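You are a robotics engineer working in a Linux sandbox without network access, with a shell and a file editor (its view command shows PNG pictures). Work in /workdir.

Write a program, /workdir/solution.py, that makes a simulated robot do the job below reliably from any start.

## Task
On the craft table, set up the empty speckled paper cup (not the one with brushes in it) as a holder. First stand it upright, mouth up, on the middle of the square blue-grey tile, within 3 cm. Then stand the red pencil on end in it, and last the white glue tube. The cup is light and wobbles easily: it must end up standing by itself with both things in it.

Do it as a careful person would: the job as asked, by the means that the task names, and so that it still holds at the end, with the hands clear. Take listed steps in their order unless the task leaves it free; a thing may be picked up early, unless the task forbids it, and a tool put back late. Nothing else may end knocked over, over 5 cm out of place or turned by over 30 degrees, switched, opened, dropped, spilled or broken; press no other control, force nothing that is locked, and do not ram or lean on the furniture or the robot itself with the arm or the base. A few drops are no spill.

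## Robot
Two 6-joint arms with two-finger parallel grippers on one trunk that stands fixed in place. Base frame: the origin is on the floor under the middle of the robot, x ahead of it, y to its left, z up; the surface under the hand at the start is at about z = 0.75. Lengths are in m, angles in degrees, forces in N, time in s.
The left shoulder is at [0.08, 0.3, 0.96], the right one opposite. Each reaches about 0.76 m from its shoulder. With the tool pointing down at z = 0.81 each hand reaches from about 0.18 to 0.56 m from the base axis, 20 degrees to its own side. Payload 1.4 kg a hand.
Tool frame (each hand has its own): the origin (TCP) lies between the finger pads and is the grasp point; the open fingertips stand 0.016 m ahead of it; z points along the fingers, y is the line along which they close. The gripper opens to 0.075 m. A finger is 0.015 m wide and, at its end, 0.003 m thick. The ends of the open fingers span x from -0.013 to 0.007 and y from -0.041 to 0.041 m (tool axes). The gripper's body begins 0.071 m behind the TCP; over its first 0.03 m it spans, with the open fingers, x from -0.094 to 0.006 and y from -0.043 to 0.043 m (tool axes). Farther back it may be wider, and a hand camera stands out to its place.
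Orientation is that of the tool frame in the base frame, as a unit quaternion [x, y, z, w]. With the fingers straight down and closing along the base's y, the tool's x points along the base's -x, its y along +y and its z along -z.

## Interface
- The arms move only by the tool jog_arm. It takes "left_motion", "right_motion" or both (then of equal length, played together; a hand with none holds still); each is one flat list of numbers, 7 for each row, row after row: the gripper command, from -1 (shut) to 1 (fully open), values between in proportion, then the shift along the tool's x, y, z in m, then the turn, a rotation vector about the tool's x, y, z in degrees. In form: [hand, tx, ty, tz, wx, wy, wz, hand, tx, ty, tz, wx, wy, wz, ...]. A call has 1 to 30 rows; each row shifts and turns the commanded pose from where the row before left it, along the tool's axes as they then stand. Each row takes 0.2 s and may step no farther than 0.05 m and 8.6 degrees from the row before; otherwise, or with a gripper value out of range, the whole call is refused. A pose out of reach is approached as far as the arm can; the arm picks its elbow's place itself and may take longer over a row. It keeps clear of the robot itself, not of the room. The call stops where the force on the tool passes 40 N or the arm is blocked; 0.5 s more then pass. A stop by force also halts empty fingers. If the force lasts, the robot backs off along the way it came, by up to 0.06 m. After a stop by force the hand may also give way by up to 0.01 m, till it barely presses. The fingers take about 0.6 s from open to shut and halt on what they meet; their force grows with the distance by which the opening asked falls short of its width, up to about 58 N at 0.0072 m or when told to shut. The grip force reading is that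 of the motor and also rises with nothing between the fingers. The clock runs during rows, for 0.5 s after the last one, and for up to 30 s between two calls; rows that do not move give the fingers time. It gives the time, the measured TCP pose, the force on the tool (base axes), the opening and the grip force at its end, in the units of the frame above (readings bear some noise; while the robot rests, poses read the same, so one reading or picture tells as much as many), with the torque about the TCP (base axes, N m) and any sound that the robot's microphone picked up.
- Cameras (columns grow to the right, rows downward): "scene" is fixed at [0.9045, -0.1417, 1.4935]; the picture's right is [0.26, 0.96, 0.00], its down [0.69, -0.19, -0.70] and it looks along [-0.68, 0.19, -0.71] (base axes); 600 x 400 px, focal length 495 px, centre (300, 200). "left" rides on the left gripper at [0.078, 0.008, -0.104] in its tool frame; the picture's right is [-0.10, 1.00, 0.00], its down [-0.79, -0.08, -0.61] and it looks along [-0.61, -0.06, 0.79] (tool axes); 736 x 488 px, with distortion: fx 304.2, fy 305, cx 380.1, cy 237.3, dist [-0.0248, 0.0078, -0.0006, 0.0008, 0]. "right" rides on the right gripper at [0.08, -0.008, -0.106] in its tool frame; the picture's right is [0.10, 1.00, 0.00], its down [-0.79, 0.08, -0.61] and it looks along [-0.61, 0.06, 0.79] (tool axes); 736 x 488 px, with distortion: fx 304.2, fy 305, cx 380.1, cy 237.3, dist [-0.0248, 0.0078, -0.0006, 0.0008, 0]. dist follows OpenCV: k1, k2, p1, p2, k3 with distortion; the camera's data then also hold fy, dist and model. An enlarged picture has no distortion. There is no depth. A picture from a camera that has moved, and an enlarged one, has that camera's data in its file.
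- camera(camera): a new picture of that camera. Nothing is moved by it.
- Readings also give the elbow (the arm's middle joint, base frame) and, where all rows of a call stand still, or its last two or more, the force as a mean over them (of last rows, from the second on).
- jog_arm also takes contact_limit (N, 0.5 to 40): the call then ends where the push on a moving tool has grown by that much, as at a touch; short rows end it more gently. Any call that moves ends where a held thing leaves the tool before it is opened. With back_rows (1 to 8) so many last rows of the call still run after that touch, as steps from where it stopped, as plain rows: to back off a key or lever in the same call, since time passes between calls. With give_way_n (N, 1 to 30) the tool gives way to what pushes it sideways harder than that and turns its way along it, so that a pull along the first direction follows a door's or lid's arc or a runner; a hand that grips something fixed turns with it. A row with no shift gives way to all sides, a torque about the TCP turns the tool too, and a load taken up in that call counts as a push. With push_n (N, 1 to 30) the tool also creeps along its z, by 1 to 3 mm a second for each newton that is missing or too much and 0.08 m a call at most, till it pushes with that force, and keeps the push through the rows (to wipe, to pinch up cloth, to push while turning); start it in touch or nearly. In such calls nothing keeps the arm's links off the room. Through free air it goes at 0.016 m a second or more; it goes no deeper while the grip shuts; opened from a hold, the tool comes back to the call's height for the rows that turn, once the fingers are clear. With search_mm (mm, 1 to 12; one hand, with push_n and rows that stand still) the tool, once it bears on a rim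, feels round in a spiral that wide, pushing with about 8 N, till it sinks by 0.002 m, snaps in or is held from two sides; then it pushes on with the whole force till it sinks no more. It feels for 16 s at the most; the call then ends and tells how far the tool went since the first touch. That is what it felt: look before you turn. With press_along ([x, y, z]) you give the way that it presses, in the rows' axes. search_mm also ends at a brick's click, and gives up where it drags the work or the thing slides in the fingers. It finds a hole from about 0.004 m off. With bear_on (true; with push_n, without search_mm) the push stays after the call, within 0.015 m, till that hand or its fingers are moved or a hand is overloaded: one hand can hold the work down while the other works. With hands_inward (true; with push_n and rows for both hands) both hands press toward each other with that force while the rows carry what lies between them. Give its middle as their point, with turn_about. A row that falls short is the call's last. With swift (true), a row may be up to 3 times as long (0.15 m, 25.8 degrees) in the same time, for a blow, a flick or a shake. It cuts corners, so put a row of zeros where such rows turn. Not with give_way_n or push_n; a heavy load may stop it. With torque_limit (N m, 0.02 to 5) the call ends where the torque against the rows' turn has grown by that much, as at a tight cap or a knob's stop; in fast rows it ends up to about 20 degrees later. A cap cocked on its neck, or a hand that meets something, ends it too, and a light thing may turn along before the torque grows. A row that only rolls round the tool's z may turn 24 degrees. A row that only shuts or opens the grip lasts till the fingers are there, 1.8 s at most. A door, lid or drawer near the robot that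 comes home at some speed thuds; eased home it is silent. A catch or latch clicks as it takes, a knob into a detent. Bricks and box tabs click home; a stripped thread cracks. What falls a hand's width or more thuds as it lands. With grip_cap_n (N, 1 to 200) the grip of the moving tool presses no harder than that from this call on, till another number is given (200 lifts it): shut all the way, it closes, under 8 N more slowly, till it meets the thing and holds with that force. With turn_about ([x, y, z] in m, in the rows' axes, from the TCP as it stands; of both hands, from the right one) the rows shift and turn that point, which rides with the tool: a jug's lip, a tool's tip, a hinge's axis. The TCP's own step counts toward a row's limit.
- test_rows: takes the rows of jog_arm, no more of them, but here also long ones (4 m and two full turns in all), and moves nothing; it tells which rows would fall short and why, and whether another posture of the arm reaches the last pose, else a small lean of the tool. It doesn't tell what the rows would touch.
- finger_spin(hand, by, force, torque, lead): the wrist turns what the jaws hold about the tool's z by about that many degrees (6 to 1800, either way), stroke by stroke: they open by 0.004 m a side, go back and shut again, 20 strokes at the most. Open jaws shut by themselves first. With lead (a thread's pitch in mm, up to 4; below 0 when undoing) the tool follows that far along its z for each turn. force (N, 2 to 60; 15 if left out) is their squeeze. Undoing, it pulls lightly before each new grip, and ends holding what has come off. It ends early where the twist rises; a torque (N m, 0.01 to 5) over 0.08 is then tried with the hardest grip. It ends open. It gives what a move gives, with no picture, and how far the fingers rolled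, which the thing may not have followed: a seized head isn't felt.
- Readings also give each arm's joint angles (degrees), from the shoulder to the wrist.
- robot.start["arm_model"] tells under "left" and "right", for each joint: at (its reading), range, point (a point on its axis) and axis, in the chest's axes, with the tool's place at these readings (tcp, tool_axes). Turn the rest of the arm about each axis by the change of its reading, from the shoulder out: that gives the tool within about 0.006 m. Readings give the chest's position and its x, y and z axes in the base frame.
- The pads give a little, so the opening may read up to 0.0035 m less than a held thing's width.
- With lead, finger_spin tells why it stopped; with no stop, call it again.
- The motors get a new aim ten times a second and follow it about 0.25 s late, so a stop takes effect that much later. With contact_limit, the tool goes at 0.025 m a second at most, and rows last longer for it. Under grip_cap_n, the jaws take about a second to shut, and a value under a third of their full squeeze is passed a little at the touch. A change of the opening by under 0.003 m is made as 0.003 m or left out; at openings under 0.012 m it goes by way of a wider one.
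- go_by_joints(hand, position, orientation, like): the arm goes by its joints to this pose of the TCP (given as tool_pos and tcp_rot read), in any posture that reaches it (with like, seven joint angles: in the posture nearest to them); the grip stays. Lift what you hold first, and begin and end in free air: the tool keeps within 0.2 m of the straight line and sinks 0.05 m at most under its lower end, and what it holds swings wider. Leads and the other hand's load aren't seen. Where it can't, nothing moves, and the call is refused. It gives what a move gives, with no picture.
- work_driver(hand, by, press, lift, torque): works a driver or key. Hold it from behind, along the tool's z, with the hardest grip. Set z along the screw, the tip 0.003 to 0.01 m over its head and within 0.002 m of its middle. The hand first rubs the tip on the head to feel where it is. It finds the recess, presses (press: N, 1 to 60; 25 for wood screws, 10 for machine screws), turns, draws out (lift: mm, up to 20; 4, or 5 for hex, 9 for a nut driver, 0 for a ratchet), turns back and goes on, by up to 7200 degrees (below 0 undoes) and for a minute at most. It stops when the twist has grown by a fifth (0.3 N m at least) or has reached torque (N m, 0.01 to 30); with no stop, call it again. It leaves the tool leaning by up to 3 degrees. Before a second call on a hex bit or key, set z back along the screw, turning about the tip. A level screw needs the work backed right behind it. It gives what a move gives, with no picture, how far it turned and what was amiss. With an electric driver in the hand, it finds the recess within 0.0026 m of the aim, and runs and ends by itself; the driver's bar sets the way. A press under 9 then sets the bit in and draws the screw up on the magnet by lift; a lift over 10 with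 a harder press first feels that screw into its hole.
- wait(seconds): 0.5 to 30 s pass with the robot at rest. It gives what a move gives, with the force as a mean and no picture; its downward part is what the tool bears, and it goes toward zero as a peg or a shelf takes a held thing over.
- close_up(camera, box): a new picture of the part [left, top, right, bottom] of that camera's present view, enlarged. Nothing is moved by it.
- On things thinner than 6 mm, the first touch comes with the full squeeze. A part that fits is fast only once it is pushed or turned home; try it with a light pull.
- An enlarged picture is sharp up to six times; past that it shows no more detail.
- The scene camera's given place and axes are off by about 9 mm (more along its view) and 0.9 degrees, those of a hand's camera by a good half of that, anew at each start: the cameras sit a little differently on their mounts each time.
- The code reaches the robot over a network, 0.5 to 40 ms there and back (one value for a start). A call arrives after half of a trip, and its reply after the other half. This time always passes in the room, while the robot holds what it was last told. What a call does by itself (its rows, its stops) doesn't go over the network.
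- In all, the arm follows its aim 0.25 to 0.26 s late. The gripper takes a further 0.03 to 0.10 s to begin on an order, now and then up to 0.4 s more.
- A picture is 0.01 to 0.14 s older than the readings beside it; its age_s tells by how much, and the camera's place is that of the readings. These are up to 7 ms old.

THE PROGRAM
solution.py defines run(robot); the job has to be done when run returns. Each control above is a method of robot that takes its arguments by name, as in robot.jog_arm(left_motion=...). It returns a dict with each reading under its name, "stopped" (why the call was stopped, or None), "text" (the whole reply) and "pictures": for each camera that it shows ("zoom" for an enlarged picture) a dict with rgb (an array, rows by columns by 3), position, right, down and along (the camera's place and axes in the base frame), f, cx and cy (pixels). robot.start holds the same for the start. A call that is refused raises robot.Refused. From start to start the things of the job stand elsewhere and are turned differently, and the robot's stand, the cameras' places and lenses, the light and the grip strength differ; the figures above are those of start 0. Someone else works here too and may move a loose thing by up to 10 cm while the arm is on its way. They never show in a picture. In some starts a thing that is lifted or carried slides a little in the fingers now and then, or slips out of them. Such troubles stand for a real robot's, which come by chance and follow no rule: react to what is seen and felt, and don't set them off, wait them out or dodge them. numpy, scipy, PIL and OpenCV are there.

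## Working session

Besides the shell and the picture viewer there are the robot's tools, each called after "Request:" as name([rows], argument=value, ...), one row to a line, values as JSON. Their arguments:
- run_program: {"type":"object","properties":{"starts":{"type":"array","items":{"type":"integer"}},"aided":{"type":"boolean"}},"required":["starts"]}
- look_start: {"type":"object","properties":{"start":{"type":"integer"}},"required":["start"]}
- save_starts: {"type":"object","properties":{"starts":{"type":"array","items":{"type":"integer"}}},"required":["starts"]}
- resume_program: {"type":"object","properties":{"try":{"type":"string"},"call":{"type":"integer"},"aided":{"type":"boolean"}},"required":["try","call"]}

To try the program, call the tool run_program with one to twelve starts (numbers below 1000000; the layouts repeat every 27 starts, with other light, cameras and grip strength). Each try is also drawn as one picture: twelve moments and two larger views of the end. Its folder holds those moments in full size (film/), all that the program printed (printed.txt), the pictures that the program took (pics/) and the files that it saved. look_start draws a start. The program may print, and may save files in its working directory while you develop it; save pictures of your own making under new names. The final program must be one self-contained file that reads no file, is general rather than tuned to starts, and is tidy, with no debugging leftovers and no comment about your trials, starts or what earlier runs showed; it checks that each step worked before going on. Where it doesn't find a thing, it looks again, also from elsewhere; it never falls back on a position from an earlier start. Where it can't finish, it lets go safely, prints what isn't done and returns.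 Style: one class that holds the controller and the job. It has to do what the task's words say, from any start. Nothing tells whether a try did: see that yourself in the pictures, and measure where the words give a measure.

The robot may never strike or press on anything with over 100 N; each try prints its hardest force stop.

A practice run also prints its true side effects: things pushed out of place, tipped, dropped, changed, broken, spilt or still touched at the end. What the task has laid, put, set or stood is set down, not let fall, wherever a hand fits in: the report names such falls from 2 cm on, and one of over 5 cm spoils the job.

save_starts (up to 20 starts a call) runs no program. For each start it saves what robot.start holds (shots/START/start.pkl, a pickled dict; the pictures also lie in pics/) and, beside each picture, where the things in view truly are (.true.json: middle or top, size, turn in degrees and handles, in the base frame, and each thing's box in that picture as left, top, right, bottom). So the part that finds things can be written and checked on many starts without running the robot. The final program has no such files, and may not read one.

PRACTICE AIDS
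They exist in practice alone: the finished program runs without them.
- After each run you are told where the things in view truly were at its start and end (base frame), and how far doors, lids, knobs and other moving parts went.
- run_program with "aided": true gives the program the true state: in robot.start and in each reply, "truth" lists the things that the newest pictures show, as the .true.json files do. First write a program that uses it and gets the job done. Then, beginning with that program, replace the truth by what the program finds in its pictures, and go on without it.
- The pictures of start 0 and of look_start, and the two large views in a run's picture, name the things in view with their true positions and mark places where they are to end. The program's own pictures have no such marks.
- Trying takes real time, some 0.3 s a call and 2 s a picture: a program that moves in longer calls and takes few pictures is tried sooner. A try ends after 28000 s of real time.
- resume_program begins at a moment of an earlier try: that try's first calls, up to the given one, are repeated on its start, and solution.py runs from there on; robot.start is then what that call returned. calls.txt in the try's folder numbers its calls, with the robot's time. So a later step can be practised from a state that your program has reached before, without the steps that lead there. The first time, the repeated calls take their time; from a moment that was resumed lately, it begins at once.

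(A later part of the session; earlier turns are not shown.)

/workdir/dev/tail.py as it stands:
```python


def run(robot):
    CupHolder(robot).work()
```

```bash
cd /workdir; ls; ls dev; wc -l dev/p*.py dev/tail.py; cat dev/f1.py; cat dev/sm.sh
```

```text
dev
dev_ctx2
dev_ctx4
pics
runs
shots
solution.py
start0
a.py
cal1.pkl
cal1.py
cal2.py
cal3.pkl
cal3.py
cal4.py
cal5.py
cal6.py
cam.py
ed.py
f1.py
kin.py
lib.py
m0.png
m1.png
m2.png
mm.py
mont.py
p1.py
p2.py
p3.py
p4.py
sh.py
sm.sh
t1.py
t10.py
t11.py
t12.py
t13.py
t14.py
t15.py
t16.py
t17.py
t18.py
t19.py
t1_1.pkl
t1_12.pkl
t1_19.pkl
t1_23.pkl
t2.py
t20.py
t21.py
t22.py
t23.py
t24.py
t25.py
t3.py
t30.py
t31.py
t32.py
t33.py
t34.py
t35.py
t4.py
t5.py
t6.py
t7.py
t8.py
t9.py
tail.py
truth.py
vis.py
x1.py
x2.py
x3.py
x4.py
x5.py
  621 dev/p1.py
  235 dev/p2.py
  166 dev/p3.py
  337 dev/p4.py
    4 dev/tail.py
 1363 total

def fault(J,T,S,wrap,tr):
    """tip the cup over once, near the tile"""
    real=J.plan_standing; S.first=True
    def plan():
        if not S.first: return real()
        S.first=False; h=J.held.hand
        k=int(abs(J.tile[0,3]*1e3))%3
        where=shift([0.05,0.10,0])@real() if k else real()
        J.bring(shift(Z*0.0)@where)
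        d=unit(J.tool(h)[:3,2]*[1,1,0]); axis=[np.cross(Z,d),d,-np.cross(Z,d)][k]
        c=place(where)+Z*0.05
        J.move(h,shift(c)@about(axis,[55.,-50.,35.][k])@shift(-c)@J.tool(h),speed=.1)
        J.held=None; J.grip(h,.05); J.move(h,shift(Z*.06)@J.tool(h)); print('FAULT',k,tr('paper cup'))
        raise RuntimeError('tipped')
    J.plan_standing=plan
# compact summaries
for d in "$@"; do echo "== $d"; awk '/again/{printf "%s:%s ",$2,$3; next} /found pap/{next} {print}' runs/$d/out.txt | sed -E 's/ +/ /g; s/\. / /g; s/\.\]/]/g; s/\[ /[/g' | grep -v -E "^Done" | tr '\n' '|' | sed -E 's/\| ?([0-9]+ found|Trouble)/\n\1/g'; echo; done
```

```bash
cd /workdir; cat dev/p4.py
```

```text
    # ------------------------------------------------------------ planning

    def room_maps(self, thing, pose, views):
        known = carry(pose, skin(thing, around=16)), carry(self.tile, tile_outline()[0])
        return [(view, bare_cloth(view, *known)) for view in views]

    def near_cup(self, points, margin, itself=True, size=0.0):
        """A cost for each set of points, or balls of that size, nearer than the margin to the cup or what is in it."""
        things = list(self.inside.values()) + ([(CUP, self.cup)] if itself and self.cup is not None else [])
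        gaps = [gap(thing, pose, points).min(-1) - size for thing, pose in things]
        return sum((60 * np.maximum(1 - each / margin, 0) ** 2 for each in gaps), np.zeros(points.shape[:-2]))

    def clutter_cost(self, thing, points, maps):
        """How badly each set of points fits among the things on the table; the lowest points count most."""
        low = np.interp(points[..., 2] - TABLE, [0.008, 0.016], [1, 0])
        cost = np.maximum(crowding(maps, points, 0.012 - 0.006 * low), low * self.over_tile(points, 0.005))
        return (cost * (0.4 + 5 * low)).sum(-1) + self.near_cup(points, 0.025, thing is not CUP)

    def reach_cost(self, hand, poses, rise=0.05):
        """Nothing for poses that the arm reaches with ease and its wrist clear of the cup, also that much higher."""
        joints, margin = self.solve(hand, np.stack([poses, shift(Z * rise) @ poses]))
        crowded = self.near_cup(self.wrist(hand, joints), 0.03, size=WRIST_RADIUS).max(0)
        return np.interp(margin.min(0), [-1, 0, 8], [1000, 3, 0]) + 3 * crowded

    def grasps(self, hand, thing, poses, holds):
        """The tool's poses for the holds on a thing; on a thin one the fingertips just touch what it lies on."""
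        grasps = poses @ holds
        if thing is CUP:
            return grasps
        ground = middle(thing, poses)[..., 2] - thing.rest[0]
        lowest = carry(grasps, self.body(hand, thing.opening))[..., 2].min(-1)
        return shift(Z * (ground - lowest)[..., None]) @ grasps

    def grasp_cost(self, hand, thing, grasps, maps):
        points = carry(grasps, self.body(hand, thing.opening))
        return self.clutter_cost(thing, points, maps) + 1e4 * np.maximum(TABLE - 0.004 - points[..., 2].min(-1), 0)

    def plan_direct(self, hand, thing, pose, maps):
        """The best hold for taking a thing from where it is and standing it up."""
        holds, awkward = standing_holds(thing)
        poses = pose[None]
        if is_upright(pose):
            swing = np.arange(-40, 41, 10.0)
            poses = shift(place(pose)) @ about(Z, self.azimuth(hand, place(pose)) + swing)
            awkward = awkward + np.abs(swing)[:, None] / 10 + 6 * (holds[:, 1, 3] * outward(hand) < 0)
        grasps = self.grasps(hand, thing, poses[:, None], holds)
        cost = awkward + self.grasp_cost(hand, thing, grasps, maps) + self.reach_cost(hand, grasps)
        turned, best = np.unravel_index(cost.argmin(), cost.shape)
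        return SimpleNamespace(cost=cost.min(), hand=hand, pose=poses[turned], hold=holds[best], spot=None)

    def handy_spots(self, hand, thing, pose, maps):
        """Poses on bare cloth near a lying thing from which it could well be stood up, with their costs."""
        steps, here = np.arange(-0.16, 0.161, 0.02), middle(thing, pose)
        dx, dy, swing = grid(steps, steps, np.arange(-180, 180, 10))
        spots = lying(thing, here[0] + dx, here[1] + dy, heading_of(pose[:3, 2]) + swing)
        along, across = grid(np.linspace(-0.008, thing.length + 0.008, 12), [-1, 0, 1])
        footprint = np.c_[0 * along, across * (radius(thing, along) + 0.008), along]
        cost = 10 * np.hypot(dx, dy) + np.abs(swing) / 90 + self.clutter_cost(thing, carry(spots, footprint), maps)
        kept = cost.argsort()[:1500]
        spots, cost = spots[kept], cost[kept]

        holds, awkward = standing_holds(thing)
        grasps = self.grasps(hand, thing, spots[:, None], holds[awkward < 1.1])
        cost = cost[:, None] + awkward[awkward < 1.1] + self.grasp_cost(hand, thing, grasps, maps)
        kept = np.unravel_index(cost.argsort(None)[:2500], cost.shape)
        spots, cost = spots[kept[0]], cost[kept] + self.reach_cost(hand, grasps[kept])
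        kept = cost.argsort()[:100]
        return spots[kept], cost[kept]

    def plan_detour(self, hand, thing, pose, maps, surcharge):
        """The best hold for taking a lying thing, and the handier spot to lay it on."""
        holds, first = moving_holds(thing)
        grasps = self.grasps(hand, thing, pose, holds)
        first = first + self.grasp_cost(hand, thing, grasps, maps) + self.reach_cost(hand, grasps)
        kept = first.argsort()[:8]
        holds, first = holds[kept], first[kept]
        spots, cost = self.handy_spots(hand, thing, pose, maps)
        grasps = self.grasps(hand, thing, spots[:, None], holds)
        cost = cost[:, None] + first + self.grasp_cost(hand, thing, grasps, maps) + self.reach_cost(hand, grasps)
        spot, best = np.unravel_index(cost.argmin(), cost.shape)
        return SimpleNamespace(cost=cost.min() + surcharge, hand=hand, pose=pose, hold=holds[best], spot=spots[spot])

    def plan_pick(self, thing, pose, views, surcharge):
        """The hand and hold to take a thing with and, if that is better by the surcharge, a spot to lay it on first."""
        maps, plans = self.room_maps(thing, pose, views), []
        for hand in self.hands_for(thing, middle(thing, pose)):
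            plans.append(self.plan_direct(hand, thing, pose, maps))
            if not is_upright(pose) and plans[-1].cost >= surcharge + 1:
                plans.append(self.plan_detour(hand, thing, pose, maps, surcharge))
            best = min(plans, key=lambda plan: plan.cost)
            if best.cost < 40:
                break
        if best.cost > 500:
            raise RuntimeError(f"the {thing.name} is where neither hand can take it")
        return best

    def plan_entry(self):
        """The tool's pose that stands the held thing in the cup, leaning away from the hand, and the pose above it."""
        hand, thing, in_tool = self.held.hand, self.held.thing, np.linalg.inv(self.held.grip)
        foot, top = sorted(ends(thing, in_tool), key=lambda end: -end[0] - end[2])
        load, body = carry(in_tool, skin(thing)), self.body(hand, self.width(hand) + 0.008)
        azimuth, floor = self.azimuth(hand, place(self.cup)), place(self.cup) + Z * CUP_FLOOR

        def poses(values):
            x, y, drop, heading, tilt, roll = values.T
            return pointing(floor + np.c_[x, y, np.abs(drop)], azimuth + heading, tilt, roll) @ shift(-foot)

        def cost(values):
            tool = poses(values)
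            axis, own = tool[:, :3, :3] @ unit(top - foot), carry(tool, load) - place(self.cup)
            past_wall = np.hypot(own[..., 0], own[..., 1]) - radius(CUP, own[..., 2]) + 0.001
            past_wall = np.where(own[..., 2] < CUP.length + 0.015, past_wall, -1).max(-1)
            lean = np.degrees(np.arccos(axis[:, 2]))
            total = 60 * np.maximum(past_wall / 0.008 + 1, 0) ** 2 + ((lean - thing.lean) / 6) ** 2
            total += (values[:, 2] / 0.008) ** 2 + (values[:, 3] / 25) ** 2 + (values[:, 5] / 12) ** 2
            total += (np.hypot(*(values[:, :2] - thing.foot * unit(axis[:, :2])).T) / 0.01) ** 2
            for lifted in (tool, shift(Z * 0.03) @ tool, shift(Z * 0.06) @ tool):
                total += self.near_cup(carry(lifted, body), 0.011)
                for neighbour, pose in self.inside.values():
                    total += 6 * np.maximum(1 - gap(neighbour, pose, carry(lifted, load)).min(-1) / 0.008, 0) ** 2
            promising = total <= np.percentile(total, 25)
            total[promising] += self.reach_cost(hand, tool[promising], 0.12)
            return total + 2000 * ~promising

        offsets = [-0.012, 0, 0.012]
        seeds = np.transpose(grid(offsets, offsets, [0.002, 0.015, 0.03], [-25, 0, 25], range(10, 85, 8), [0]))
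        best, least = minimise(cost, seeds, [0.005, 0.005, 0.005, 10, 5, 6])
        entry, drop = poses(best[None])[0], abs(best[2])
        if least > 200 or drop > 0.026:
            raise RuntimeError(f"the {thing.name} sits so in the fingers that it cannot go into the cup")
        return entry, shift(Z * (CUP.length + 0.012 - CUP_FLOOR - drop)) @ entry

    def plan_standing(self):
        """The pose on the tile's middle at which the held cup is easiest to set down."""
        hand, grip, swing = self.held.hand, self.held.grip, np.arange(-30, 31, 10.0)
        headings = self.azimuth(hand, place(self.tile)) - heading_of(grip[:3, 2]) + swing
        poses = shift(place(self.tile)) @ about(Z, headings)
        return poses[(self.reach_cost(hand, poses @ grip, 0.06) + np.abs(swing) / 10).argmin()]

    # ------------------------------------------------------------ handling

    def check_grip(self):
        least, most = self.held.thing.widths
        if not least < self.width(self.held.hand) < most:
            raise RuntimeError(f"the {self.held.thing.name} is not between the fingers")

    def press_down(self, hand):
        """Seat the fingertips on the table; friction in the joints may hold them above it."""
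        self.jog(hand, [self.as_read(hand)] * 5, push_n=2, press_along=(-self.tool(hand)[2, :3]).tolist())

    def take(self, thing, plan):
        """Look at the thing again on the way down, grip it and lift it a little."""
        hand = plan.hand
        self.park(other(hand))
        self.opening[hand] = thing.opening
        self.travel(hand, shift(Z * 0.045) @ self.grasps(hand, thing, plan.pose, plan.hold))
        pose = self.find_again(thing, plan.pose, self.look(hand))
        for _ in range(3):
            aim = self.grasps(hand, thing, pose, plan.hold)
            self.move(hand, shift(Z * 0.028) @ aim, speed=0.06, within=0.002)
            pose = self.find_again(thing, pose, self.look(hand))
            grasp = self.grasps(hand, thing, pose, plan.hold)
            if np.linalg.norm(place(grasp) - place(aim)) < 0.005:
                break
        if thing is CUP:
            self.move(hand, grasp, speed=0.05, within=0.002)
        else:
            self.move(hand, shift(Z * 0.012) @ grasp, speed=0.05, within=0.002)
            self.move(hand, grasp, speed=0.03)
            self.press_down(hand)
        self.grip(hand, 0, grip_cap_n=thing.squeeze)
        self.held = SimpleNamespace(hand=hand, thing=thing, grip=np.linalg.inv(pose) @ self.tool(hand), source=pose)
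        self.check_grip()
        self.handled.add(thing.name)
        if thing is CUP:
            self.cup, self.inside = None, {}
        self.move(hand, shift(Z * LIFT) @ self.tool(hand), speed=0.05, within=0.004)
        self.check_grip()

    def is_clear(self, goal):
        """Whether the hand and its load can go straight to a pose without meeting anything."""
        hand, thing = self.held.hand, self.held.thing
        way = self.line(hand, goal, 0.05) @ np.linalg.inv(self.as_read(hand)) @ self.tool(hand)
        points = carry(way, np.vstack([self.body(hand), carry(np.linalg.inv(self.held.grip), skin(thing))]))
        maps = self.room_maps(thing, self.held.source, self.views)
        blocked = (crowding(maps, points, 0.003) * (points[..., 2] > TABLE + 0.04)).sum(-1)
        crowded = self.near_cup(points, 0.02) + self.reach_cost(hand, way, 0)
        return blocked.max() < 4.5 and crowded.max() < 8 and points[..., 2].min() > TABLE + 0.01

    def bring(self, pose):
        """Carry the held thing to just above a pose: low if the way is clear, else over everything."""
        goal = shift(Z * LIFT) @ pose @ self.held.grip
        if self.is_clear(goal):
            self.move(self.held.hand, goal, speed=0.08, within=0.003)
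        else:
            self.travel(self.held.hand, goal, speed=0.12)
        self.check_grip()

    def set_down(self, pose):
        """Lower the held thing to a pose, let go and lift the hand off it."""
        hand, thing = self.held.hand, self.held.thing
        goal = shift(-Z * 0.001) @ pose @ self.held.grip
        goal[2, 3] += max(TABLE - 0.003 - carry(goal, self.body(hand))[:, 2].min(), 0)
        self.move(hand, goal, speed=0.03, within=0.002)
        self.held = None
        self.grip(hand, thing.opening)
        self.move(hand, shift(Z * 0.05) @ self.tool(hand), speed=0.08)

    def withdraw(self, hand):
        """Draw the open fingers back off a thing, and the more upward the less room the arm has for that."""
        back, up = np.array([[0.06, 0.045, 0.03, 0], [0, 0.015, 0.035, 0.06]])[..., None]
        poses = shift(Z * up) @ self.tool(hand) @ shift(-Z * back)
        self.move(hand, poses[np.argmax(self.solve(hand, poses)[1] > 1)], speed=0.05)

    def pick(self, thing, pose, views):
        """Take a thing so that it can be stood up, laying it down in a handier place first where that is needed."""
        for surcharge in (3, 18, 63):
            plan = self.plan_pick(thing, pose, views, surcharge)
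            self.take(thing, plan)
            if plan.spot is None:
                return
            self.bring(plan.spot)
            self.set_down(plan.spot)
            pose, views = self.find(thing, middle(thing, plan.spot))
        raise RuntimeError(f"the {thing.name} does not come to lie so that it can be stood up")

    def put_back(self):
        """Lay the held thing down where it was taken from, or just open the hand if it has been lost."""
        held = self.held
        try:
            self.check_grip()
            self.travel(held.hand, shift(Z * LIFT) @ held.source @ held.grip, speed=0.12)
            self.set_down(held.source)
        except RuntimeError:
            self.held = None
            self.grip(held.hand, held.thing.opening)

    def clear_away(self):
        """Leave both hands empty and away from the work."""
        try:
            if self.held:
                self.put_back()
            self.park_both()
        except (RuntimeError, self.robot.Refused) as trouble:
            print(f"Could not clear the hands away: {trouble}.")

    # ------------------------------------------------------------ the job

    def stand_cup(self, pose, views):
        """Stand the cup, with whatever is in it already, on the middle of the tile."""
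        contents = self.inside
        self.pick(CUP, pose, views)
        hand, watcher = self.held.hand, other(self.held.hand)
        self.follow_tile()
        self.bring(self.plan_standing())
        if self.follow_tile():
            self.bring(self.plan_standing())
        self.measure_grip([self.look(hand), self.look_at(watcher, place(self.tile) + Z * 0.08, 0.2, 40)])
        standing = self.plan_standing()
        self.move(hand, shift(Z * 0.012) @ standing @ self.held.grip, speed=0.05, within=0.003)
        self.check_grip()
        self.set_down(standing)
        self.cup = shift(place(self.tile))
        moved = self.cup @ np.linalg.inv(pose)
        self.inside = {name: (thing, moved @ was) for name, (thing, was) in contents.items()}

    def stand_in_cup(self, thing):
        """Take a thing, see with both hands' cameras how it hangs over the cup, and lower it to the cup's floor."""
        self.pick(thing, *self.find(thing))
        hand, watcher = self.held.hand, other(self.held.hand)
        self.look_at(watcher, place(self.cup) + Z * 0.17, 0.19, 48)
        entry, above = self.plan_entry()
        for _ in range(3):
            self.travel(hand, shift(Z * self.lack_of_height(hand, above)) @ above, speed=0.12)
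            self.check_grip()
            views = [self.look(hand), self.look(watcher)]
            slid = self.measure_grip(views)
            entry, above = self.plan_entry()
            if slid < 0.012:
                break
        self.find_again(CUP, self.cup, views[1])
        self.move(hand, shift(Z * 0.02) @ above, speed=0.06, within=0.003)
        self.move(hand, shift(Z * 0.04) @ entry, speed=0.06, within=0.002)
        self.jog(hand, self.line(hand, entry, 0.03))
        if self.miss(hand, entry) > 0.012:
            raise RuntimeError(f"the {thing.name} met something on its way into the cup")
        self.move(hand, entry, speed=0.03, within=0.003)
        self.check_grip()
        self.inside[thing.name] = thing, self.tool(hand) @ np.linalg.inv(self.held.grip)
        self.held = None
        self.grip(hand, self.width(hand) + 0.008)
        self.withdraw(hand)

    def off_centre(self):
        return np.linalg.norm((place(self.cup) - place(self.tile))[:2])

    def take_stock(self):
        """See how far the job is done. Gives the cup's pose and the views of it."""
        self.done = []
        self.park_both()
        self.follow_tile()
        pose, views = self.find(CUP, None if self.cup is None else middle(CUP, self.cup))
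        self.cup = pose
        if not is_upright(pose):
            self.inside = {}
            return pose, views
        if PENCIL.name in self.handled:
            self.look_into_cup(views)
        if self.off_centre() < (0.022 if self.inside else 0.014):
            self.done = [CUP.name, *self.inside]
        return pose, views

    def missing(self):
        return [thing for thing in (CUP, PENCIL, TUBE) if thing.name not in self.done]

    def work(self):
        """Do the first step that is not done yet, over and over, till a look shows them all done."""
        for rounds_left in range(ROUNDS, -1, -1):
            try:
                if not self.calibrated:
                    self.calibrate()
                pose, views = self.take_stock()
                if not self.missing() or not rounds_left:
                    break
                if self.missing()[0] is CUP:
                    self.stand_cup(pose, views)
                else:
                    self.stand_in_cup(self.missing()[0])
            except (RuntimeError, ValueError, IndexError, self.robot.Refused) as trouble:
                print(f"Trouble: {trouble}.")
                self.clear_away()
        self.clear_away()
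        if self.missing():
            print("Not done: standing the " + ", the ".join(thing.name for thing in self.missing()) + ".")
        else:
            print("Done: the cup stands on the tile with the pencil and the glue tube in it.")
```

```bash
cd /workdir; sed -n 1,330p dev/p1.py
```

```text
"""Stand the speckled paper cup on the tile, then the pencil and the glue tube in the cup.

The arms and cameras are first calibrated on the tile. Things are found by laying their known shapes over the
pictures. Before each step, and at the end, the robot looks at the cup to see how far the job is done.

Poses are 4 x 4 matrices, lengths metres, angles degrees (rotation vectors and joints: radians).
"""
from types import SimpleNamespace

import cv2
import numpy as np
from scipy import ndimage
from scipy.optimize import least_squares
from scipy.spatial.transform import Rotation

X, Y, Z = np.eye(3)
DEGREE = np.pi / 180
HANDS = ("left", "right")
JOINTS = [0, 1, 3, 4, 5, 6]  # those of the seven readings that move
ELBOW, LEAST_BEND = 2, 28  # in a straighter arm the joints' friction reads as a great force

TABLE = 0.75
TILE_SIDE, TILE_THICK = 0.15, 0.006
CUP_FLOOR = 0.009
SAFE_HEIGHT = 0.885  # over all that stands on the table
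LIFT = 0.028  # how high a thing is carried where its way is clear
ROUNDS = 14  # tries at the job's steps, in all

OPEN, NARROW = 0.075, 0.014  # the gripper's full opening, and one that hides little from its camera
PAD = np.array([0.001, 0, 0.011])  # where a thin thing lies between the fingertips
WRIST_RADIUS = 0.045
SAG = np.array([0, 0.7, 0, 3.5, 2.6, 0]) * DEGREE  # each joint's give per metre of the hand's lever
# A finger's edges as (x, thickness, z) in the tool frame: along its back to the tip, then along its flare.
FINGER = np.array([[7, 24, -56], [7, 19, -37], [7, 14, -25], [7, 9, -13], [7, 5, 0], [7, 2.5, 16], [7, 0, 16],
                   [-2, 0, 16], [-12, 0, 9], [-19, 0, 3], [-29, 0, -13], [-39, 0, -28],
                   [-56, 0, -35], [-73, 0, -43], [-90, 0, -50]]) / 1000
TIP = 6  # the fingertip's row in FINGER
# A hand camera's place and rotation vector (degrees) in the tool frame.
MOUNT = {"left": ([0.0797, 0.008, -0.106], [-28.46, -31.41, 91.77]),
         "right": ([0.0797, -0.008, -0.106], [-30.53, -27.73, 81.10])}

# Expected errors: of an arm's six joints, its base, its camera's place and turn; of the scene camera.
ARM_SPREAD = np.r_[np.array([0.3, 0.3, 0.3, 3.5, 2, 2]) * DEGREE, 0.002, 0.002, 0.003,
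                   0.005, 0.005, 0.007, np.full(3, 0.5 * DEGREE)]
SCENE_SPREAD = np.r_[0.008, 0.008, 0.015, np.full(3, 0.8 * DEGREE)]
# The views of the tile that an arm is calibrated on: distance, tilt, heading, roll.
CALIBRATION_VIEWS = [(0.25, 25, 0, 0), (0.17, 15, 15, -80), (0.17, 15, -15, 80), (0.19, 45, 0, 0)]
# Places that cover the table, for the hands to look at when a thing is missing.
SEARCH_PLACES = [(0.45, 0.17), (0.45, -0.17), (0.6, 0.03), (0.33, 0),
                 (0.62, 0.25), (0.62, -0.25), (0.38, 0.38), (0.38, -0.38)]


# ---------------------------------------------------------------- geometry

def unit(vector):
    return vector / (np.linalg.norm(vector, axis=-1, keepdims=True) + 1e-12)


def shift(vector):
    vector = np.asarray(vector, float)
    pose = np.zeros(vector.shape[:-1] + (4, 4)) + np.eye(4)
    pose[..., :3, 3] = vector
    return pose


def turn(vector):
    vector = np.asarray(vector, float)
    pose = np.zeros(vector.shape[:-1] + (4, 4)) + np.eye(4)
    pose[..., :3, :3] = Rotation.from_rotvec(vector.reshape(-1, 3)).as_matrix().reshape(vector.shape + (3,))
    return pose


def about(axis, degrees):
    return turn(np.radians(degrees)[..., None] * axis)


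def nudge(six):
    return shift(six[..., :3]) @ turn(six[..., 3:])


def frame(position, axes):
    return shift(position) @ turn(Rotation.from_matrix(np.transpose(axes)).as_rotvec())


def rotation_vector(pose):
    return Rotation.from_matrix(pose[..., :3, :3].reshape(-1, 3, 3)).as_rotvec().reshape(pose.shape[:-2] + (3,))


def place(pose):
    return pose[..., :3, 3]


def carry(pose, points):
    """Points (n, 3) given in a pose's frame, in the frame outside it."""
    return points @ np.swapaxes(pose[..., :3, :3], -1, -2) + pose[..., None, :3, 3]


def pointing(position, heading, tilt, roll=0.0):
    """The tool pose that leans from straight down toward a heading."""
    return shift(position) @ about(Z, heading) @ about(Y, 180.0 - tilt) @ about(Z, roll)


def heading_of(vector):
    return np.degrees(np.arctan2(vector[..., 1], vector[..., 0]))


def grid(*axes):
    """Every combination of the values, as one flat array for each axis."""
    return [values.ravel().astype(float) for values in np.meshgrid(*axes, indexing="ij")]


def other(hand):
    return HANDS[1 - HANDS.index(hand)]


def outward(hand):
    """The sign of y on the hand's own side."""
    return 1 if hand == "left" else -1


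def finger(width, side):
    return (FINGER + Y * width / 2) * [1, side, 1]


def damped_step(rates, miss):
    """The change of the joints, 0.4 radians at most, that best makes up for a miss."""
    change = np.linalg.solve(rates @ np.swapaxes(rates, -1, -2) + 2e-4 * np.eye(6), rates @ miss[..., None])[..., 0]
    return change / np.maximum(np.abs(change).max(-1, keepdims=True) / 0.4, 1)


def fittest(cost, rows, count):
    costs = np.concatenate([cost(rows[i:i + 1000]) for i in range(0, len(rows), 1000)])
    return rows[costs.argsort()[:count]]


def minimise(cost, seeds, spread, keep=30, rounds=9):
    """The row of numbers with the least cost, and that cost: the best seeds are varied in ever smaller steps."""
    random = np.random.default_rng(0)
    for step in range(rounds):
        best = fittest(cost, seeds, keep)
        variation = random.normal(size=(16 * len(best), len(spread))) * spread * 0.72 ** step
        seeds = np.vstack([best, np.repeat(best, 16, 0) + variation])
    return best[0], cost(best[:1])[0]


# ---------------------------------------------------------------- pictures

def blur(image, sigma):
    return cv2.GaussianBlur(image, (0, 0), sigma)


def ramp(image, none, full):
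    return np.clip((image - none) / (full - none), 0, 1)


def read_picture(picture):
    """A view: an undistorted picture as brightness and two colour ratios, which shadows hardly change."""
    fx, fy = picture["f"], picture.get("fy", picture["f"])
    lens = np.array([[fx, 0, picture["cx"]], [0, fy, picture["cy"]], [0, 0, 1.0]])
    rgb = picture["rgb"]
    if picture.get("dist") is not None:
        rgb = cv2.undistort(rgb, lens, np.array(picture["dist"], float))
    log = np.log(blur(rgb.astype(np.float32), 0.8) + 12)
    return SimpleNamespace(lens=lens, rgb=rgb, light=log.mean(2), red=log[..., 0] - log[..., 1],
                           blue=blur(log[..., 2] - log[..., 0], 0.7))


def balance(view):
    """Measure a view's brightness and colours from those of the cloth, the commonest bright thing in it."""
    seen = view.hidden == 0
    cloth = seen & (view.light > np.percentile(view.light[seen], 60))
    for image in (view.light, view.red, view.blue):
        image -= np.median(image[cloth])


def add_texture(view):
    """Give a view its maps of fine detail and of edges (each edge's strength and doubled direction)."""
    view.detail = np.sqrt(blur((blur(view.light, 0.6) - blur(view.light, 2.0)) ** 2, 1.5))
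    slopes = np.array([np.gradient(image) for image in (view.light, view.red, view.blue)])
    slopes = slopes[:, 1] + 1j * slopes[:, 0]
    power = (np.abs(slopes) ** 2).sum(0)
    edges = (slopes ** 2).sum(0) / (0.6 * power + 0.9 * blur(power, 2.5) + 0.015 ** 2)
    view.edges = np.dstack([edges.real, edges.imag]).astype(np.float32)


def redness(view):
    return ramp(view.red, 0.12, 0.4) * ramp(view.red + view.blue, -0.4, -0.2)


def printed_white(view):
    neutral = ramp(np.abs(view.red), 0.16, 0.08) * ramp(np.abs(view.blue - 0.04), 0.24, 0.14)
    return neutral * ramp(view.detail, 0.006, 0.016) * ramp(view.light, -1.5, -0.9)


def speckled_cream(view):
    """Specks, unlike edges, have contrast in every direction."""
    cream = ramp(np.abs(view.blue + 0.15), 0.35, 0.22) * ramp(np.abs(view.red), 0.2, 0.1) * ramp(view.light, -1.2, -0.7)
    slopes = np.gradient(view.light)
    xx, yy, xy = (blur(slopes[i] * slopes[j], 3) for i, j in ((0, 0), (1, 1), (0, 1)))
    specks = np.sqrt(np.maximum(xx + yy - np.hypot(xx - yy, 2 * xy), 0))
    return ramp(specks, 0.006, 0.016) * blur(cream, 3)


def project(lens, eye, points):
    seen = (points - place(eye)) @ eye[:3, :3]
    return seen[..., :2] / np.maximum(seen[..., 2:], 1e-3) * lens.diagonal()[:2] + lens[:2, 2]


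def pixels_of(view, points):
    return project(view.lens, view.eye, points)


def sample(image, pixels):
    """The image's values at the pixels; NaN outside it."""
    count = pixels.size // 2
    rows = np.resize(pixels.astype(np.float32), (count // 256 + 1, 256, 2))
    values = cv2.remap(image, rows, None, cv2.INTER_LINEAR, borderValue=(np.nan,) * 4)
    return values.reshape(-1, *image.shape[2:])[:count].reshape(pixels.shape[:-1] + image.shape[2:])


def from_above(view, image, xs, ys, z):
    """The image laid out on a level plane; NaN where the camera does not see it."""
    points = np.stack(np.meshgrid(xs, ys, [z], indexing="ij"), -1)[:, :, 0]
    return sample(image + view.hidden, pixels_of(view, points))


def gripper_mask(view, mount, width, margin):
    """The pixels of a hand's view that its own gripper covers, with a margin."""
    corners = ((0.007, -0.06), (0.007, 0.06), (-0.09, 0.06), (-0.09, -0.06))
    palm = project(view.lens, mount, np.array([[x, y, -0.05] for x, y in corners]))
    own = np.zeros(view.light.shape, np.uint8)
    for part in [project(view.lens, mount, finger(width, side)) for side in (-1, 1)] + [palm]:
        cv2.fillPoly(own, [part.astype(np.int32)], 1)
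    own[int(palm[:2, 1].max()):] = 1
    return cv2.distanceTransform(1 - own, cv2.DIST_L2, 3) < margin


def fingertip_pixels(views, mount):
    """Where a hand's camera sees its two open fingertips."""
    light, lens, tips = np.mean([view.light for view in views], 0), views[0].lens, []
    for side in (-1, 1):
        outline = project(lens, mount, finger(OPEN, side))
        corner = outline[TIP].round().astype(int) - [20, 10]
        shape = np.ones((8 * 40, 8 * 40), np.float32)
        cv2.fillPoly(shape, [((outline - corner + 0.5) * 8).astype(np.int32)], 0)
        shape = blur(cv2.resize(shape, (40, 40), interpolation=cv2.INTER_AREA), 1.0)
        window = light[corner[1] - 32:corner[1] + 72, corner[0] - 32:corner[0] + 72]
        match = sum(cv2.matchTemplate(np.gradient(window, axis=axis), np.gradient(shape, axis=axis), cv2.TM_CCORR)
                    for axis in (0, 1))
        best = cv2.minMaxLoc(cv2.resize(match, None, fx=8, fy=8, interpolation=cv2.INTER_CUBIC))[3]
        tips.append(outline[TIP] + (np.array(best) + 0.5) / 8 - 0.5 - 32)
    return np.array(tips)


def distance_from(view, points):
    """How far (pixels) each pixel is from the patch that the points cover."""
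    outside = np.ones(view.light.shape, np.uint8)
    cv2.fillConvexPoly(outside, cv2.convexHull(pixels_of(view, points).clip(-999, 1999).astype(np.int32)), 0)
    return cv2.distanceTransform(outside, cv2.DIST_L2, 3)


def bare_cloth(view, thing_points, tile_points):
    """How far (pixels) each pixel is from anything but a thing, the cloth that it lies on, and the tile."""
    seen = view.hidden == 0
    grain = np.percentile(view.detail[seen & (np.abs(view.light) < 0.15)], 35) * np.exp(-0.7 * view.light.clip(-0.8, 0))
    nearby = cv2.dilate(view.detail, np.ones((11, 11), np.uint8))
    smooth = view.detail < np.maximum(np.maximum(0.006, 1.9 * grain), 0.25 * nearby)
    neutral = seen & (np.hypot(view.red, view.blue / 1.5) < 0.13)
    plain = np.uint8(neutral & smooth & (view.light > -0.8))
    plain = cv2.morphologyEx(plain, cv2.MORPH_OPEN, np.ones((5, 5), np.uint8))
    count, labels = cv2.connectedComponents(plain, connectivity=4)
    from_thing = distance_from(view, thing_points)
    around = np.bincount(labels[(from_thing > 14) & (from_thing < 24) & (plain > 0)], minlength=count)
    beside = np.minimum(from_thing, distance_from(view, tile_points))
    plain = (around > 0.12 * around.sum())[labels] | neutral & (beside < 18) | (beside < 6)
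    _, labels, stats, _ = cv2.connectedComponentsWithStats(np.uint8(~plain))
    spot = stats[labels, cv2.CC_STAT_AREA] < 60
    return cv2.distanceTransform(np.uint8(seen & (plain | spot)), cv2.DIST_L2, 3)


def crowding(maps, points, margin):
    """From 0 to 1 for each point: 0 if some view shows bare cloth behind it and for the margin around it."""
    room = np.zeros(points.shape[:-1])
    for view, bare in maps:
        depth = (points - place(view.eye)) @ view.eye[:3, 2]
        room = np.fmax(room, sample(bare, pixels_of(view, points)) * depth / view.lens[0, 0])
    return np.maximum(1 - room / margin, 0) * np.interp(points[..., 2] - TABLE, [0.075, 0.11], [1, 0])


# ---------------------------------------------------------------- the tile

def level(pose):
    """A tile's pose, laid flat on the table."""
    return shift([*place(pose)[:2], TABLE + TILE_THICK]) @ about(Z, heading_of(pose[:3, 0]))


def tile_outline():
    """Points round the tile's top with their tangents and outward directions, in its own frame."""
    angle, along = grid(np.arange(4) * 90, np.linspace(-0.068, 0.068, 24))
    out, tangent = about(Z, angle)[:, :3, 0], about(Z, angle)[:, :3, 1]
    return out * TILE_SIDE / 2 + tangent * along[:, None], tangent, out


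def search_tile(view, xs, ys):
    """The likeliest pose of a blue square on the table, with a score up to 1."""
    blue, light = (from_above(view, image, xs, ys, TABLE + TILE_THICK) for image in (view.blue, view.light))
    cloth = light >= np.nanmedian(light)
    blue = np.clip((blue - np.median(blue[cloth])) / 0.12, 0, 1) * (light > np.median(light[cloth]) - 1)
    ticks = np.arange(-41, 42) * (xs[1] - xs[0])
    around = np.stack(np.meshgrid(ticks, ticks, indexing="ij"), -1)
    scores = []
    for yaw in range(0, 90, 3):
        out = np.abs(around @ about(Z, yaw)[:2, :2]).max(-1) - TILE_SIDE / 2
        inner, outer = (out > -0.018) & (out < 0), (out > 0.002) & (out < 0.014)
        scores.append(cv2.filter2D(np.nan_to_num(blue), -1, inner / inner.sum() - outer / outer.sum(),
                                   borderType=cv2.BORDER_CONSTANT))
    turned, i, j = np.unravel_index(np.argmax(scores), np.shape(scores))
    return shift([xs[i], ys[j], TABLE + TILE_THICK]) @ about(Z, 3 * turned), np.max(scores)


def edge_strength(view, points, pixels, normal):
    """How much each pixel looks like the edge of the tile's top; its side may show below that."""
    side = (pixels_of(view, points - Z * TILE_THICK) - pixels_of(view, points))[:, None]
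    side = np.maximum((side * normal).sum(-1, keepdims=True), 0)
    beyond = sample(view.blue, pixels + (side + 1.2) * normal)
    blue = sample(view.blue, pixels - 1.2 * normal) - beyond
    foot = sample(view.blue, pixels + (side - 1.2) * normal) - beyond
    step = np.abs(sample(view.light, pixels - normal) - sample(view.light, pixels + normal)) * (blue > 0.02)
    with_side = np.minimum(blue, 0.2) + 0.5 * np.clip(foot, -0.1, 0.1) + 0.5 * np.minimum(step, 0.4)
    return np.where(side[..., 0] > 1.5, with_side, np.minimum(blue, 0.4) + 0.3 * step) / 0.05
```

```bash
cd /workdir; sed -n 331,621p dev/p1.py
```

```text
def tile_edges(view, pose, reach):
    """The tile's edges in a view, within reach (pixels) of where the pose puts them."""
    own, tangent, out = tile_outline()
    here, ahead, outside = (pixels_of(view, carry(pose, own + 0.001 * step)) for step in (0, tangent, out))
    normal = unit(ahead - here)[:, ::-1] * [1, -1]
    normal *= np.sign(((outside - here) * normal).sum(1, keepdims=True))
    offsets = np.arange(-reach, reach + 0.01, 0.25)
    pixels = here[:, None] + offsets[:, None] * normal[:, None]
    score = edge_strength(view, carry(pose, own), pixels, normal[:, None]) + sample(view.hidden, pixels)
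    seen = ~np.isnan(score).any(1)
    score = ndimage.uniform_filter1d(np.nan_to_num(score), 3, axis=0)
    best = score.argmax(1)
    good = seen & (score.max(1) > 1) & (best > 0) & (best < len(offsets) - 1)
    return SimpleNamespace(view=view, own=own[good], pixels=pixels[good, best[good]], normal=normal[good],
                           seen=seen.sum())


def edge_misses(edges, eye, pose):
    return ((project(edges.view.lens, eye, carry(pose, edges.own)) - edges.pixels) * edges.normal).sum(1)


def fit_tile(view, pose, spread, reaches=(6, 3, 2)):
    """Move the tile's pose, about as far as the spread allows in its own axes, till its outline lies on the edges."""
    change = np.zeros(6)

    def misses(change):
        return edge_misses(edges, view.eye, pose @ nudge(change * spread))

    for reach in reaches:
        edges = tile_edges(view, pose @ nudge(change * spread), reach)
        change = least_squares(lambda change: np.r_[misses(change) * 5 / reach, change], change, loss="cauchy").x
    hits = (np.abs(misses(change)) < 1.2).sum()
    return SimpleNamespace(pose=pose @ nudge(change * spread), edges=edges, hits=hits, share=hits / max(edges.seen, 1))


# ---------------------------------------------------------------- the things

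# A thing's frame has its origin at the foot and z along the axis.
#   shape: rows of height and the two half-widths; rest: the height of its middle and its slope when it lies
#   opening, squeeze: of the gripper when taking it; widths: between which the gripper's reading lies when it is held
#   heights, leans: where and how it is gripped for standing it up; middles: where for moving it
#   lean, foot: how it is to lean in the cup, and how far its foot is then ahead of the cup's axis
#   colour: a view's map of it; coloured, across: where on the thing that shows
#   rings: edges across it (height, reach round it, count); weights: of edges and of colour on, beside and beyond it
#   enough: the likeness from which it counts as seen
CUP = SimpleNamespace(
    name="paper cup", length=0.113, shape=np.array([[0, 30, 30], [113, 41, 41]]) / 1000, rest=(0.035, -6.0),
    opening=0.032, squeeze=12, widths=(0.002, 0.013),
    colour=speckled_cream, coloured=(0.025, 0.095), across=(-0.6, -0.2, 0.2, 0.6),
    rings=((0, 0.7, 6), (0.113, 1.94, 32)), weights=(0.7, 0.3, -0.15, 0), enough=0.42)
PENCIL = SimpleNamespace(
    name="pencil", length=0.172, shape=np.array([[0, 3.6, 3.6], [172, 3.6, 3.6]]) / 1000, rest=(0.0036, 0.0),
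    opening=0.028, squeeze=20, widths=(0.004, 0.011),
    heights=(0.125, 0.137), leans=(12, 4, -4), middles=(0.05, 0.068, 0.086), lean=14, foot=0.003,
    colour=redness, coloured=(0.0195, 0.1525), across=(0,),
    rings=((0, 0, 0),), weights=(0.25, 0.75, -0.6, -0.15), enough=0.65)
TUBE = SimpleNamespace(
    name="glue tube", length=0.12, shape=np.array([[0, 1, 12], [94, 8.5, 8.5], [98, 4.8, 4.8], [120, 3, 3]]) / 1000,
    rest=(0.006, -4.0), opening=0.034, squeeze=20, widths=(0.012, 0.026),
    heights=(0.087,), leans=(22, 16, 10), middles=(0.047, 0.058), lean=24, foot=-0.013,
    colour=printed_white, coloured=(0.004, 0.116), across=(-0.25, 0.25),
    rings=((0, 0.4, 4), (0.093, 0.4, 4), (0.035, 0.2, 2), (0.05, 0.2, 2), (0.065, 0.2, 2)),
    weights=(0.65, 0.35, -0.2, -0.05), enough=0.45)


def radius(thing, z, column=2):
    return np.interp(z, thing.shape[:, 0], thing.shape[:, column])


def skin(thing, rings=9, around=8):
    """Points on a thing's surface, in its frame."""
    z, angle = grid(np.linspace(0, thing.length, rings), np.arange(around) * 2 * np.pi / around)
    return np.c_[radius(thing, z, 1) * np.cos(angle), radius(thing, z, 2) * np.sin(angle), z]


def middle(thing, pose):
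    return place(pose) + pose[..., :3, 2] * thing.length / 2


def ends(thing, pose):
    return carry(pose, np.outer([0, thing.length], Z))


def end_for_end(thing):
    return shift(Z * thing.length) @ about(X, 180.0)


def is_upright(pose):
    return pose[2, 2] > 0.7


def lying(thing, x, y, heading):
    """The pose of a thing that lies on the table, x down, with its middle at x, y and its top toward the heading."""
    position = np.stack(np.broadcast_arrays(x, y, TABLE + thing.rest[0]), -1)
    return shift(position) @ about(Z, heading) @ about(Y, 90 + thing.rest[1]) @ shift(-Z * thing.length / 2)


def gap(thing, pose, points):
    """How far points are from a thing; for the cup, from its wall."""
    own = (points - place(pose)) @ pose[:3, :3]
    height = np.clip(own[..., 2], 0, thing.length)
    outside = np.hypot(own[..., 0], own[..., 1]) - radius(thing, height)
    return np.hypot(outside if thing is CUP else np.maximum(outside, 0), own[..., 2] - height)


def rim_hold(side, lean):
    """The tool's pose in the cup's frame when it pinches the wall at the rim."""
    return shift(Y * side[:, None] * 0.038 + Z * (CUP.length - 0.005)) @ about(X, -6 * side) @ about(Y, 90 + lean)


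def cross_hold(height, lean, twist):
    """The tool's pose in a thin thing's frame when it grips it at that height, the fingers leaning toward its foot."""
    return shift(Z * height[:, None]) @ about(Z, twist) @ about(Y, 90 + lean) @ shift(-PAD)


def either_end(thing, holds, awkward):
    return np.concatenate([holds, end_for_end(thing) @ holds]), np.tile(awkward, 2)


def standing_holds(thing):
    """The holds from which a thing can be stood up, with how awkward each is."""
    if thing is CUP:
        side, lean = grid([1, -1], [40, 32, 48])
        return rim_hold(side, lean), np.abs(lean - 40) / 8
    height, lean, twist = grid(thing.heights, thing.leans, [0, -7, 7])
    holds, awkward = cross_hold(height, lean, twist), np.abs(lean - thing.leans[0]) / 6 + np.abs(twist) / 5
    return either_end(thing, holds, awkward) if thing is PENCIL else (holds, awkward)


def moving_holds(thing):
    """The holds that will do for laying a thing down elsewhere, with how awkward each is."""
    if thing is CUP:
        side, lean = grid([1, -1], [5, 15, 25])
        return rim_hold(side, lean), 0 * lean
    height, lean, twist = grid(thing.middles, [-30, -15, 0, 15], [0, -10, 10])
    awkward = np.abs(lean) / 30 + np.abs(twist) / 6 + np.abs(height - thing.length / 2) * 20
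    return either_end(thing, cross_hold(height, lean, twist), awkward)


def surface(thing, eyes, z, part, out=0.0):
    """Points on a thing, or that far out, for eyes in its frame. part: 0 faces the eye, 1 is the outline, 2 behind."""
    flare = (radius(thing, thing.length) - radius(thing, 0)) / thing.length if thing is CUP else 0
    limb = np.arccos(np.clip((radius(thing, 0) + eyes[:, 2:] * flare) / np.hypot(eyes[:, :1], eyes[:, 1:2]), -1, 1))
    angle = np.arctan2(eyes[:, 1:2], eyes[:, :1]) + part * np.pi / 2
    angle += np.arcsin(np.sin(part * np.pi / 2)) * (limb * 2 / np.pi - 1)
    cos, sin, a, b = np.cos(angle), np.sin(angle), radius(thing, z, 1), radius(thing, z, 2)
    size = np.hypot(a * cos, b * sin)
    return np.stack([(a * a / size + out) * cos, (b * b / size + out) * sin, z + 0 * cos], -1)


def likeness(view, thing, shown, sigma, cup=None):
    """A function that rates, up to 1, how well the view, blurred by sigma, shows the thing at each pose.

    A pose loses where less than the share `shown` of the thing is in sight. Given a cup, the thing is inside it.
    """
    image = blur(np.dstack([view.edges, thing.colour(view)]), sigma) + view.hidden[..., None]
    sides = grid(np.linspace(0.05, 0.95, 10) * thing.length, [-1, 1])
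    rings = np.hstack([grid([z], np.linspace(-part, part, count)) for z, part, count in thing.rings])
    z, part = np.hstack([sides, rings])
    along = np.arange(len(z)) < len(sides[0])
    on = *grid(np.linspace(*thing.coloured, 12), thing.across), 0
    beside = *grid(np.linspace(*thing.coloured, 6), [-1, 1]), 0.008
    beyond = *grid(np.repeat(thing.coloured, 2) + [-0.008, -0.004, 0.004, 0.008], [0]), 0

    def seen(points):
        values = sample(image, pixels_of(view, points))
        if cup is not None:
            ray, depth = place(view.eye) - points, cup[2, 3] + CUP.length - points[..., 2:]
            at_mouth = points + ray * depth / ray[..., 2:] - place(cup)
            values[(depth[..., 0] > 0) & (np.hypot(at_mouth[..., 0], at_mouth[..., 1]) > 0.036)] = np.nan
        return values

    def mean(values):
        return np.nansum(values, 1) / np.maximum(np.isfinite(values).sum(1), shown * values.shape[1])

    def score(poses):
        eyes = ((place(view.eye) - place(poses))[:, None] @ poses[:, :3, :3])[:, 0]
        here, ahead = (carry(poses, surface(thing, eyes, z + 0.001 * along * step, part + 0.02 * ~along * step))
                       for step in (0, 1))
        way = (pixels_of(view, ahead) - pixels_of(view, here)) @ [1, 1j]
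        edges = -((seen(here)[..., :2] @ [1, 1j]).conj() * way ** 2).real / (np.abs(way) ** 2 + 1e-9)
        colours = [seen(carry(poses, surface(thing, eyes, *where)))[..., 2] for where in (on, beside, beyond)]
        return np.transpose([mean(values) for values in [edges] + colours]) @ thing.weights

    return score


# ---------------------------------------------------------------- the robot and its job

class CupHolder:
    """Calibrates the arms and cameras on the tile, then does the job step by step."""

    def __init__(self, robot):
        self.robot, self.reading = robot, robot.start
        self.arms = {hand: self.read_arm(robot.start["arm_model"][hand]) for hand in HANDS}
        self.errors = {"left": np.zeros(15), "right": np.zeros(15), "scene": np.zeros(6)}
        self.calibrated = False
        self.opening = dict.fromkeys(HANDS, OPEN)
        self.tile = self.cup = None  # their poses
        self.held = None  # the hand, the thing in it, the tool's pose in its frame, and where it was taken from
        self.inside = {}  # the things in the cup with their poses, by name
        self.handled = set()  # the names of the things that have been gripped
        self.done = []  # the names of the things last seen in their places
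        self.views = []  # the hands' latest views, newest first

    # ------------------------------------------------------------ kinematics

    def read_arm(self, model):
        chest, limits = shift(self.reading["chest position"]), np.add(model["range"], [4, -4])[JOINTS]
        limits[ELBOW, 0] = LEAST_BEND
        return SimpleNamespace(
            home=np.radians(model["at"])[JOINTS], limits=np.radians(limits).T,
            points=carry(chest, np.array(model["point"])[JOINTS]), axes=unit(np.array(model["axis"])[JOINTS]),
            tool=chest @ frame(model["tcp"], model["tool_axes"]))

    def joints(self, hand):
        return np.radians(self.reading[hand + "_joint angles"])[JOINTS]

    def width(self, hand):
        return self.reading[hand + "_width"]

    def chain(self, hand, joints):
        """The tool's pose as the motors read it, and each joint's point and axis."""
        arm, link, points, axes = self.arms[hand], shift(np.zeros(joints.shape[:-1] + (3,))), [], []
        for i, (point, axis) in enumerate(zip(arm.points, arm.axes)):
            points.append(link[..., :3, :3] @ point + place(link))
            axes.append(link[..., :3, :3] @ axis)
            link = link @ shift(point) @ turn(axis * (joints - arm.home)[..., i, None]) @ shift(-point)
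        return link @ arm.tool, np.stack(points, -2), np.stack(axes, -2)

    def as_read(self, hand, joints=None):
        return self.chain(hand, self.joints(hand) if joints is None else joints)[0]

    def tool(self, hand, joints=None):
        """The tool's true pose: the readings corrected for the joints' offsets and sag."""
        arm, errors = self.arms[hand], self.errors[hand]
        joints = self.joints(hand) if joints is None else joints
        pose, points, axes = self.chain(hand, joints)
        lever = (np.cross(carry(pose, np.array([[-0.044, 0, -0.11]])) - points, -Z) * axes).sum(-1)
        zeroed = place(arm.tool) - place(self.as_read(hand, arm.home + errors[:6] * [0, 0, 0, 1, 1, 1]))
        return shift(zeroed + errors[6:9]) @ self.as_read(hand, joints + errors[:6] + SAG * lever)

    def solve(self, hand, poses, lever=0.2):
        """The joint readings that bring the tool to the poses, and their margin (degrees; below 0 out of reach).

        For a pose out of reach they are the nearest ones, a turn counting as much as it moves the end of the lever.
        """
        least, most = self.arms[hand].limits
        joints = np.zeros(poses.shape[:-2] + (6,)) + self.arms[hand].home
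        for _ in range(24):
            _, points, axes = self.chain(hand, joints)
            now = self.tool(hand, joints)
            miss = np.concatenate([place(poses) - place(now), lever * rotation_vector(poses @ np.linalg.inv(now))], -1)
            rates = np.concatenate([np.cross(axes, place(now)[..., None, :] - points), lever * axes], -1)
            change = damped_step(rates, miss)
            free = ~((joints <= least) & (change < 0) | (joints >= most) & (change > 0))
            joints = np.clip(joints + damped_step(rates * free[..., None], miss), least, most)
        margin = np.minimum(joints - least, most - joints).min(-1) / DEGREE
        return joints, np.where(np.linalg.norm(miss, axis=-1) < 0.001, margin, -1)

    def azimuth(self, hand, point):
        """The heading of the arm when it reaches for a point."""
        return heading_of(point - self.arms[hand].points[0])

    def body(self, hand, opening=None):
        """Points on the fingers, palm and camera, in the tool frame."""
        fingers = [finger(self.opening[hand] if opening is None else opening, side) for side in (-1, 1)]
        palm = np.transpose(grid(np.linspace(-0.094, 0.006, 5), np.linspace(-0.045, 0.045, 4), [-0.071]))
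        back = np.transpose(grid([-0.094, 0.006], [-0.045, 0.045], [-0.11]))
        camera = np.transpose(grid([-0.016, 0.016], [-0.016, 0.016], [-0.016, 0.016])) + MOUNT[hand][0]
        return np.vstack(fingers + [palm, back, camera])

    def wrist(self, hand, joints):
        """The middles of balls that cover the wrist, the motor that juts out from it, and the forearm."""
        pose, points, axes = self.chain(hand, joints)
        column = carry(pose, np.array([[-0.045, 0, -0.125], [-0.045, 0, -0.166]]))
        motor = column[..., 1:, :] + axes[..., 4:5, :] * np.sign(self.arms[hand].axes[4, 0]) * 0.06
        forearm = points[..., 3:4, :] + (points[..., 2:3, :] - points[..., 3:4, :]) * [[0], [0.2], [0.4]]
        return np.concatenate([column, motor, (motor + forearm[..., :1, :]) / 2, forearm], -2)

    def mount(self, hand):
        position, degrees = MOUNT[hand]
        return shift(position) @ nudge(self.errors[hand][9:]) @ turn(np.radians(degrees))

    def eye(self, view):
        """The true pose of the camera that took a view."""
        if view.camera == "scene":
            return view.given @ nudge(self.errors["scene"])
        return self.tool(view.camera, view.joints) @ self.mount(view.camera)
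```

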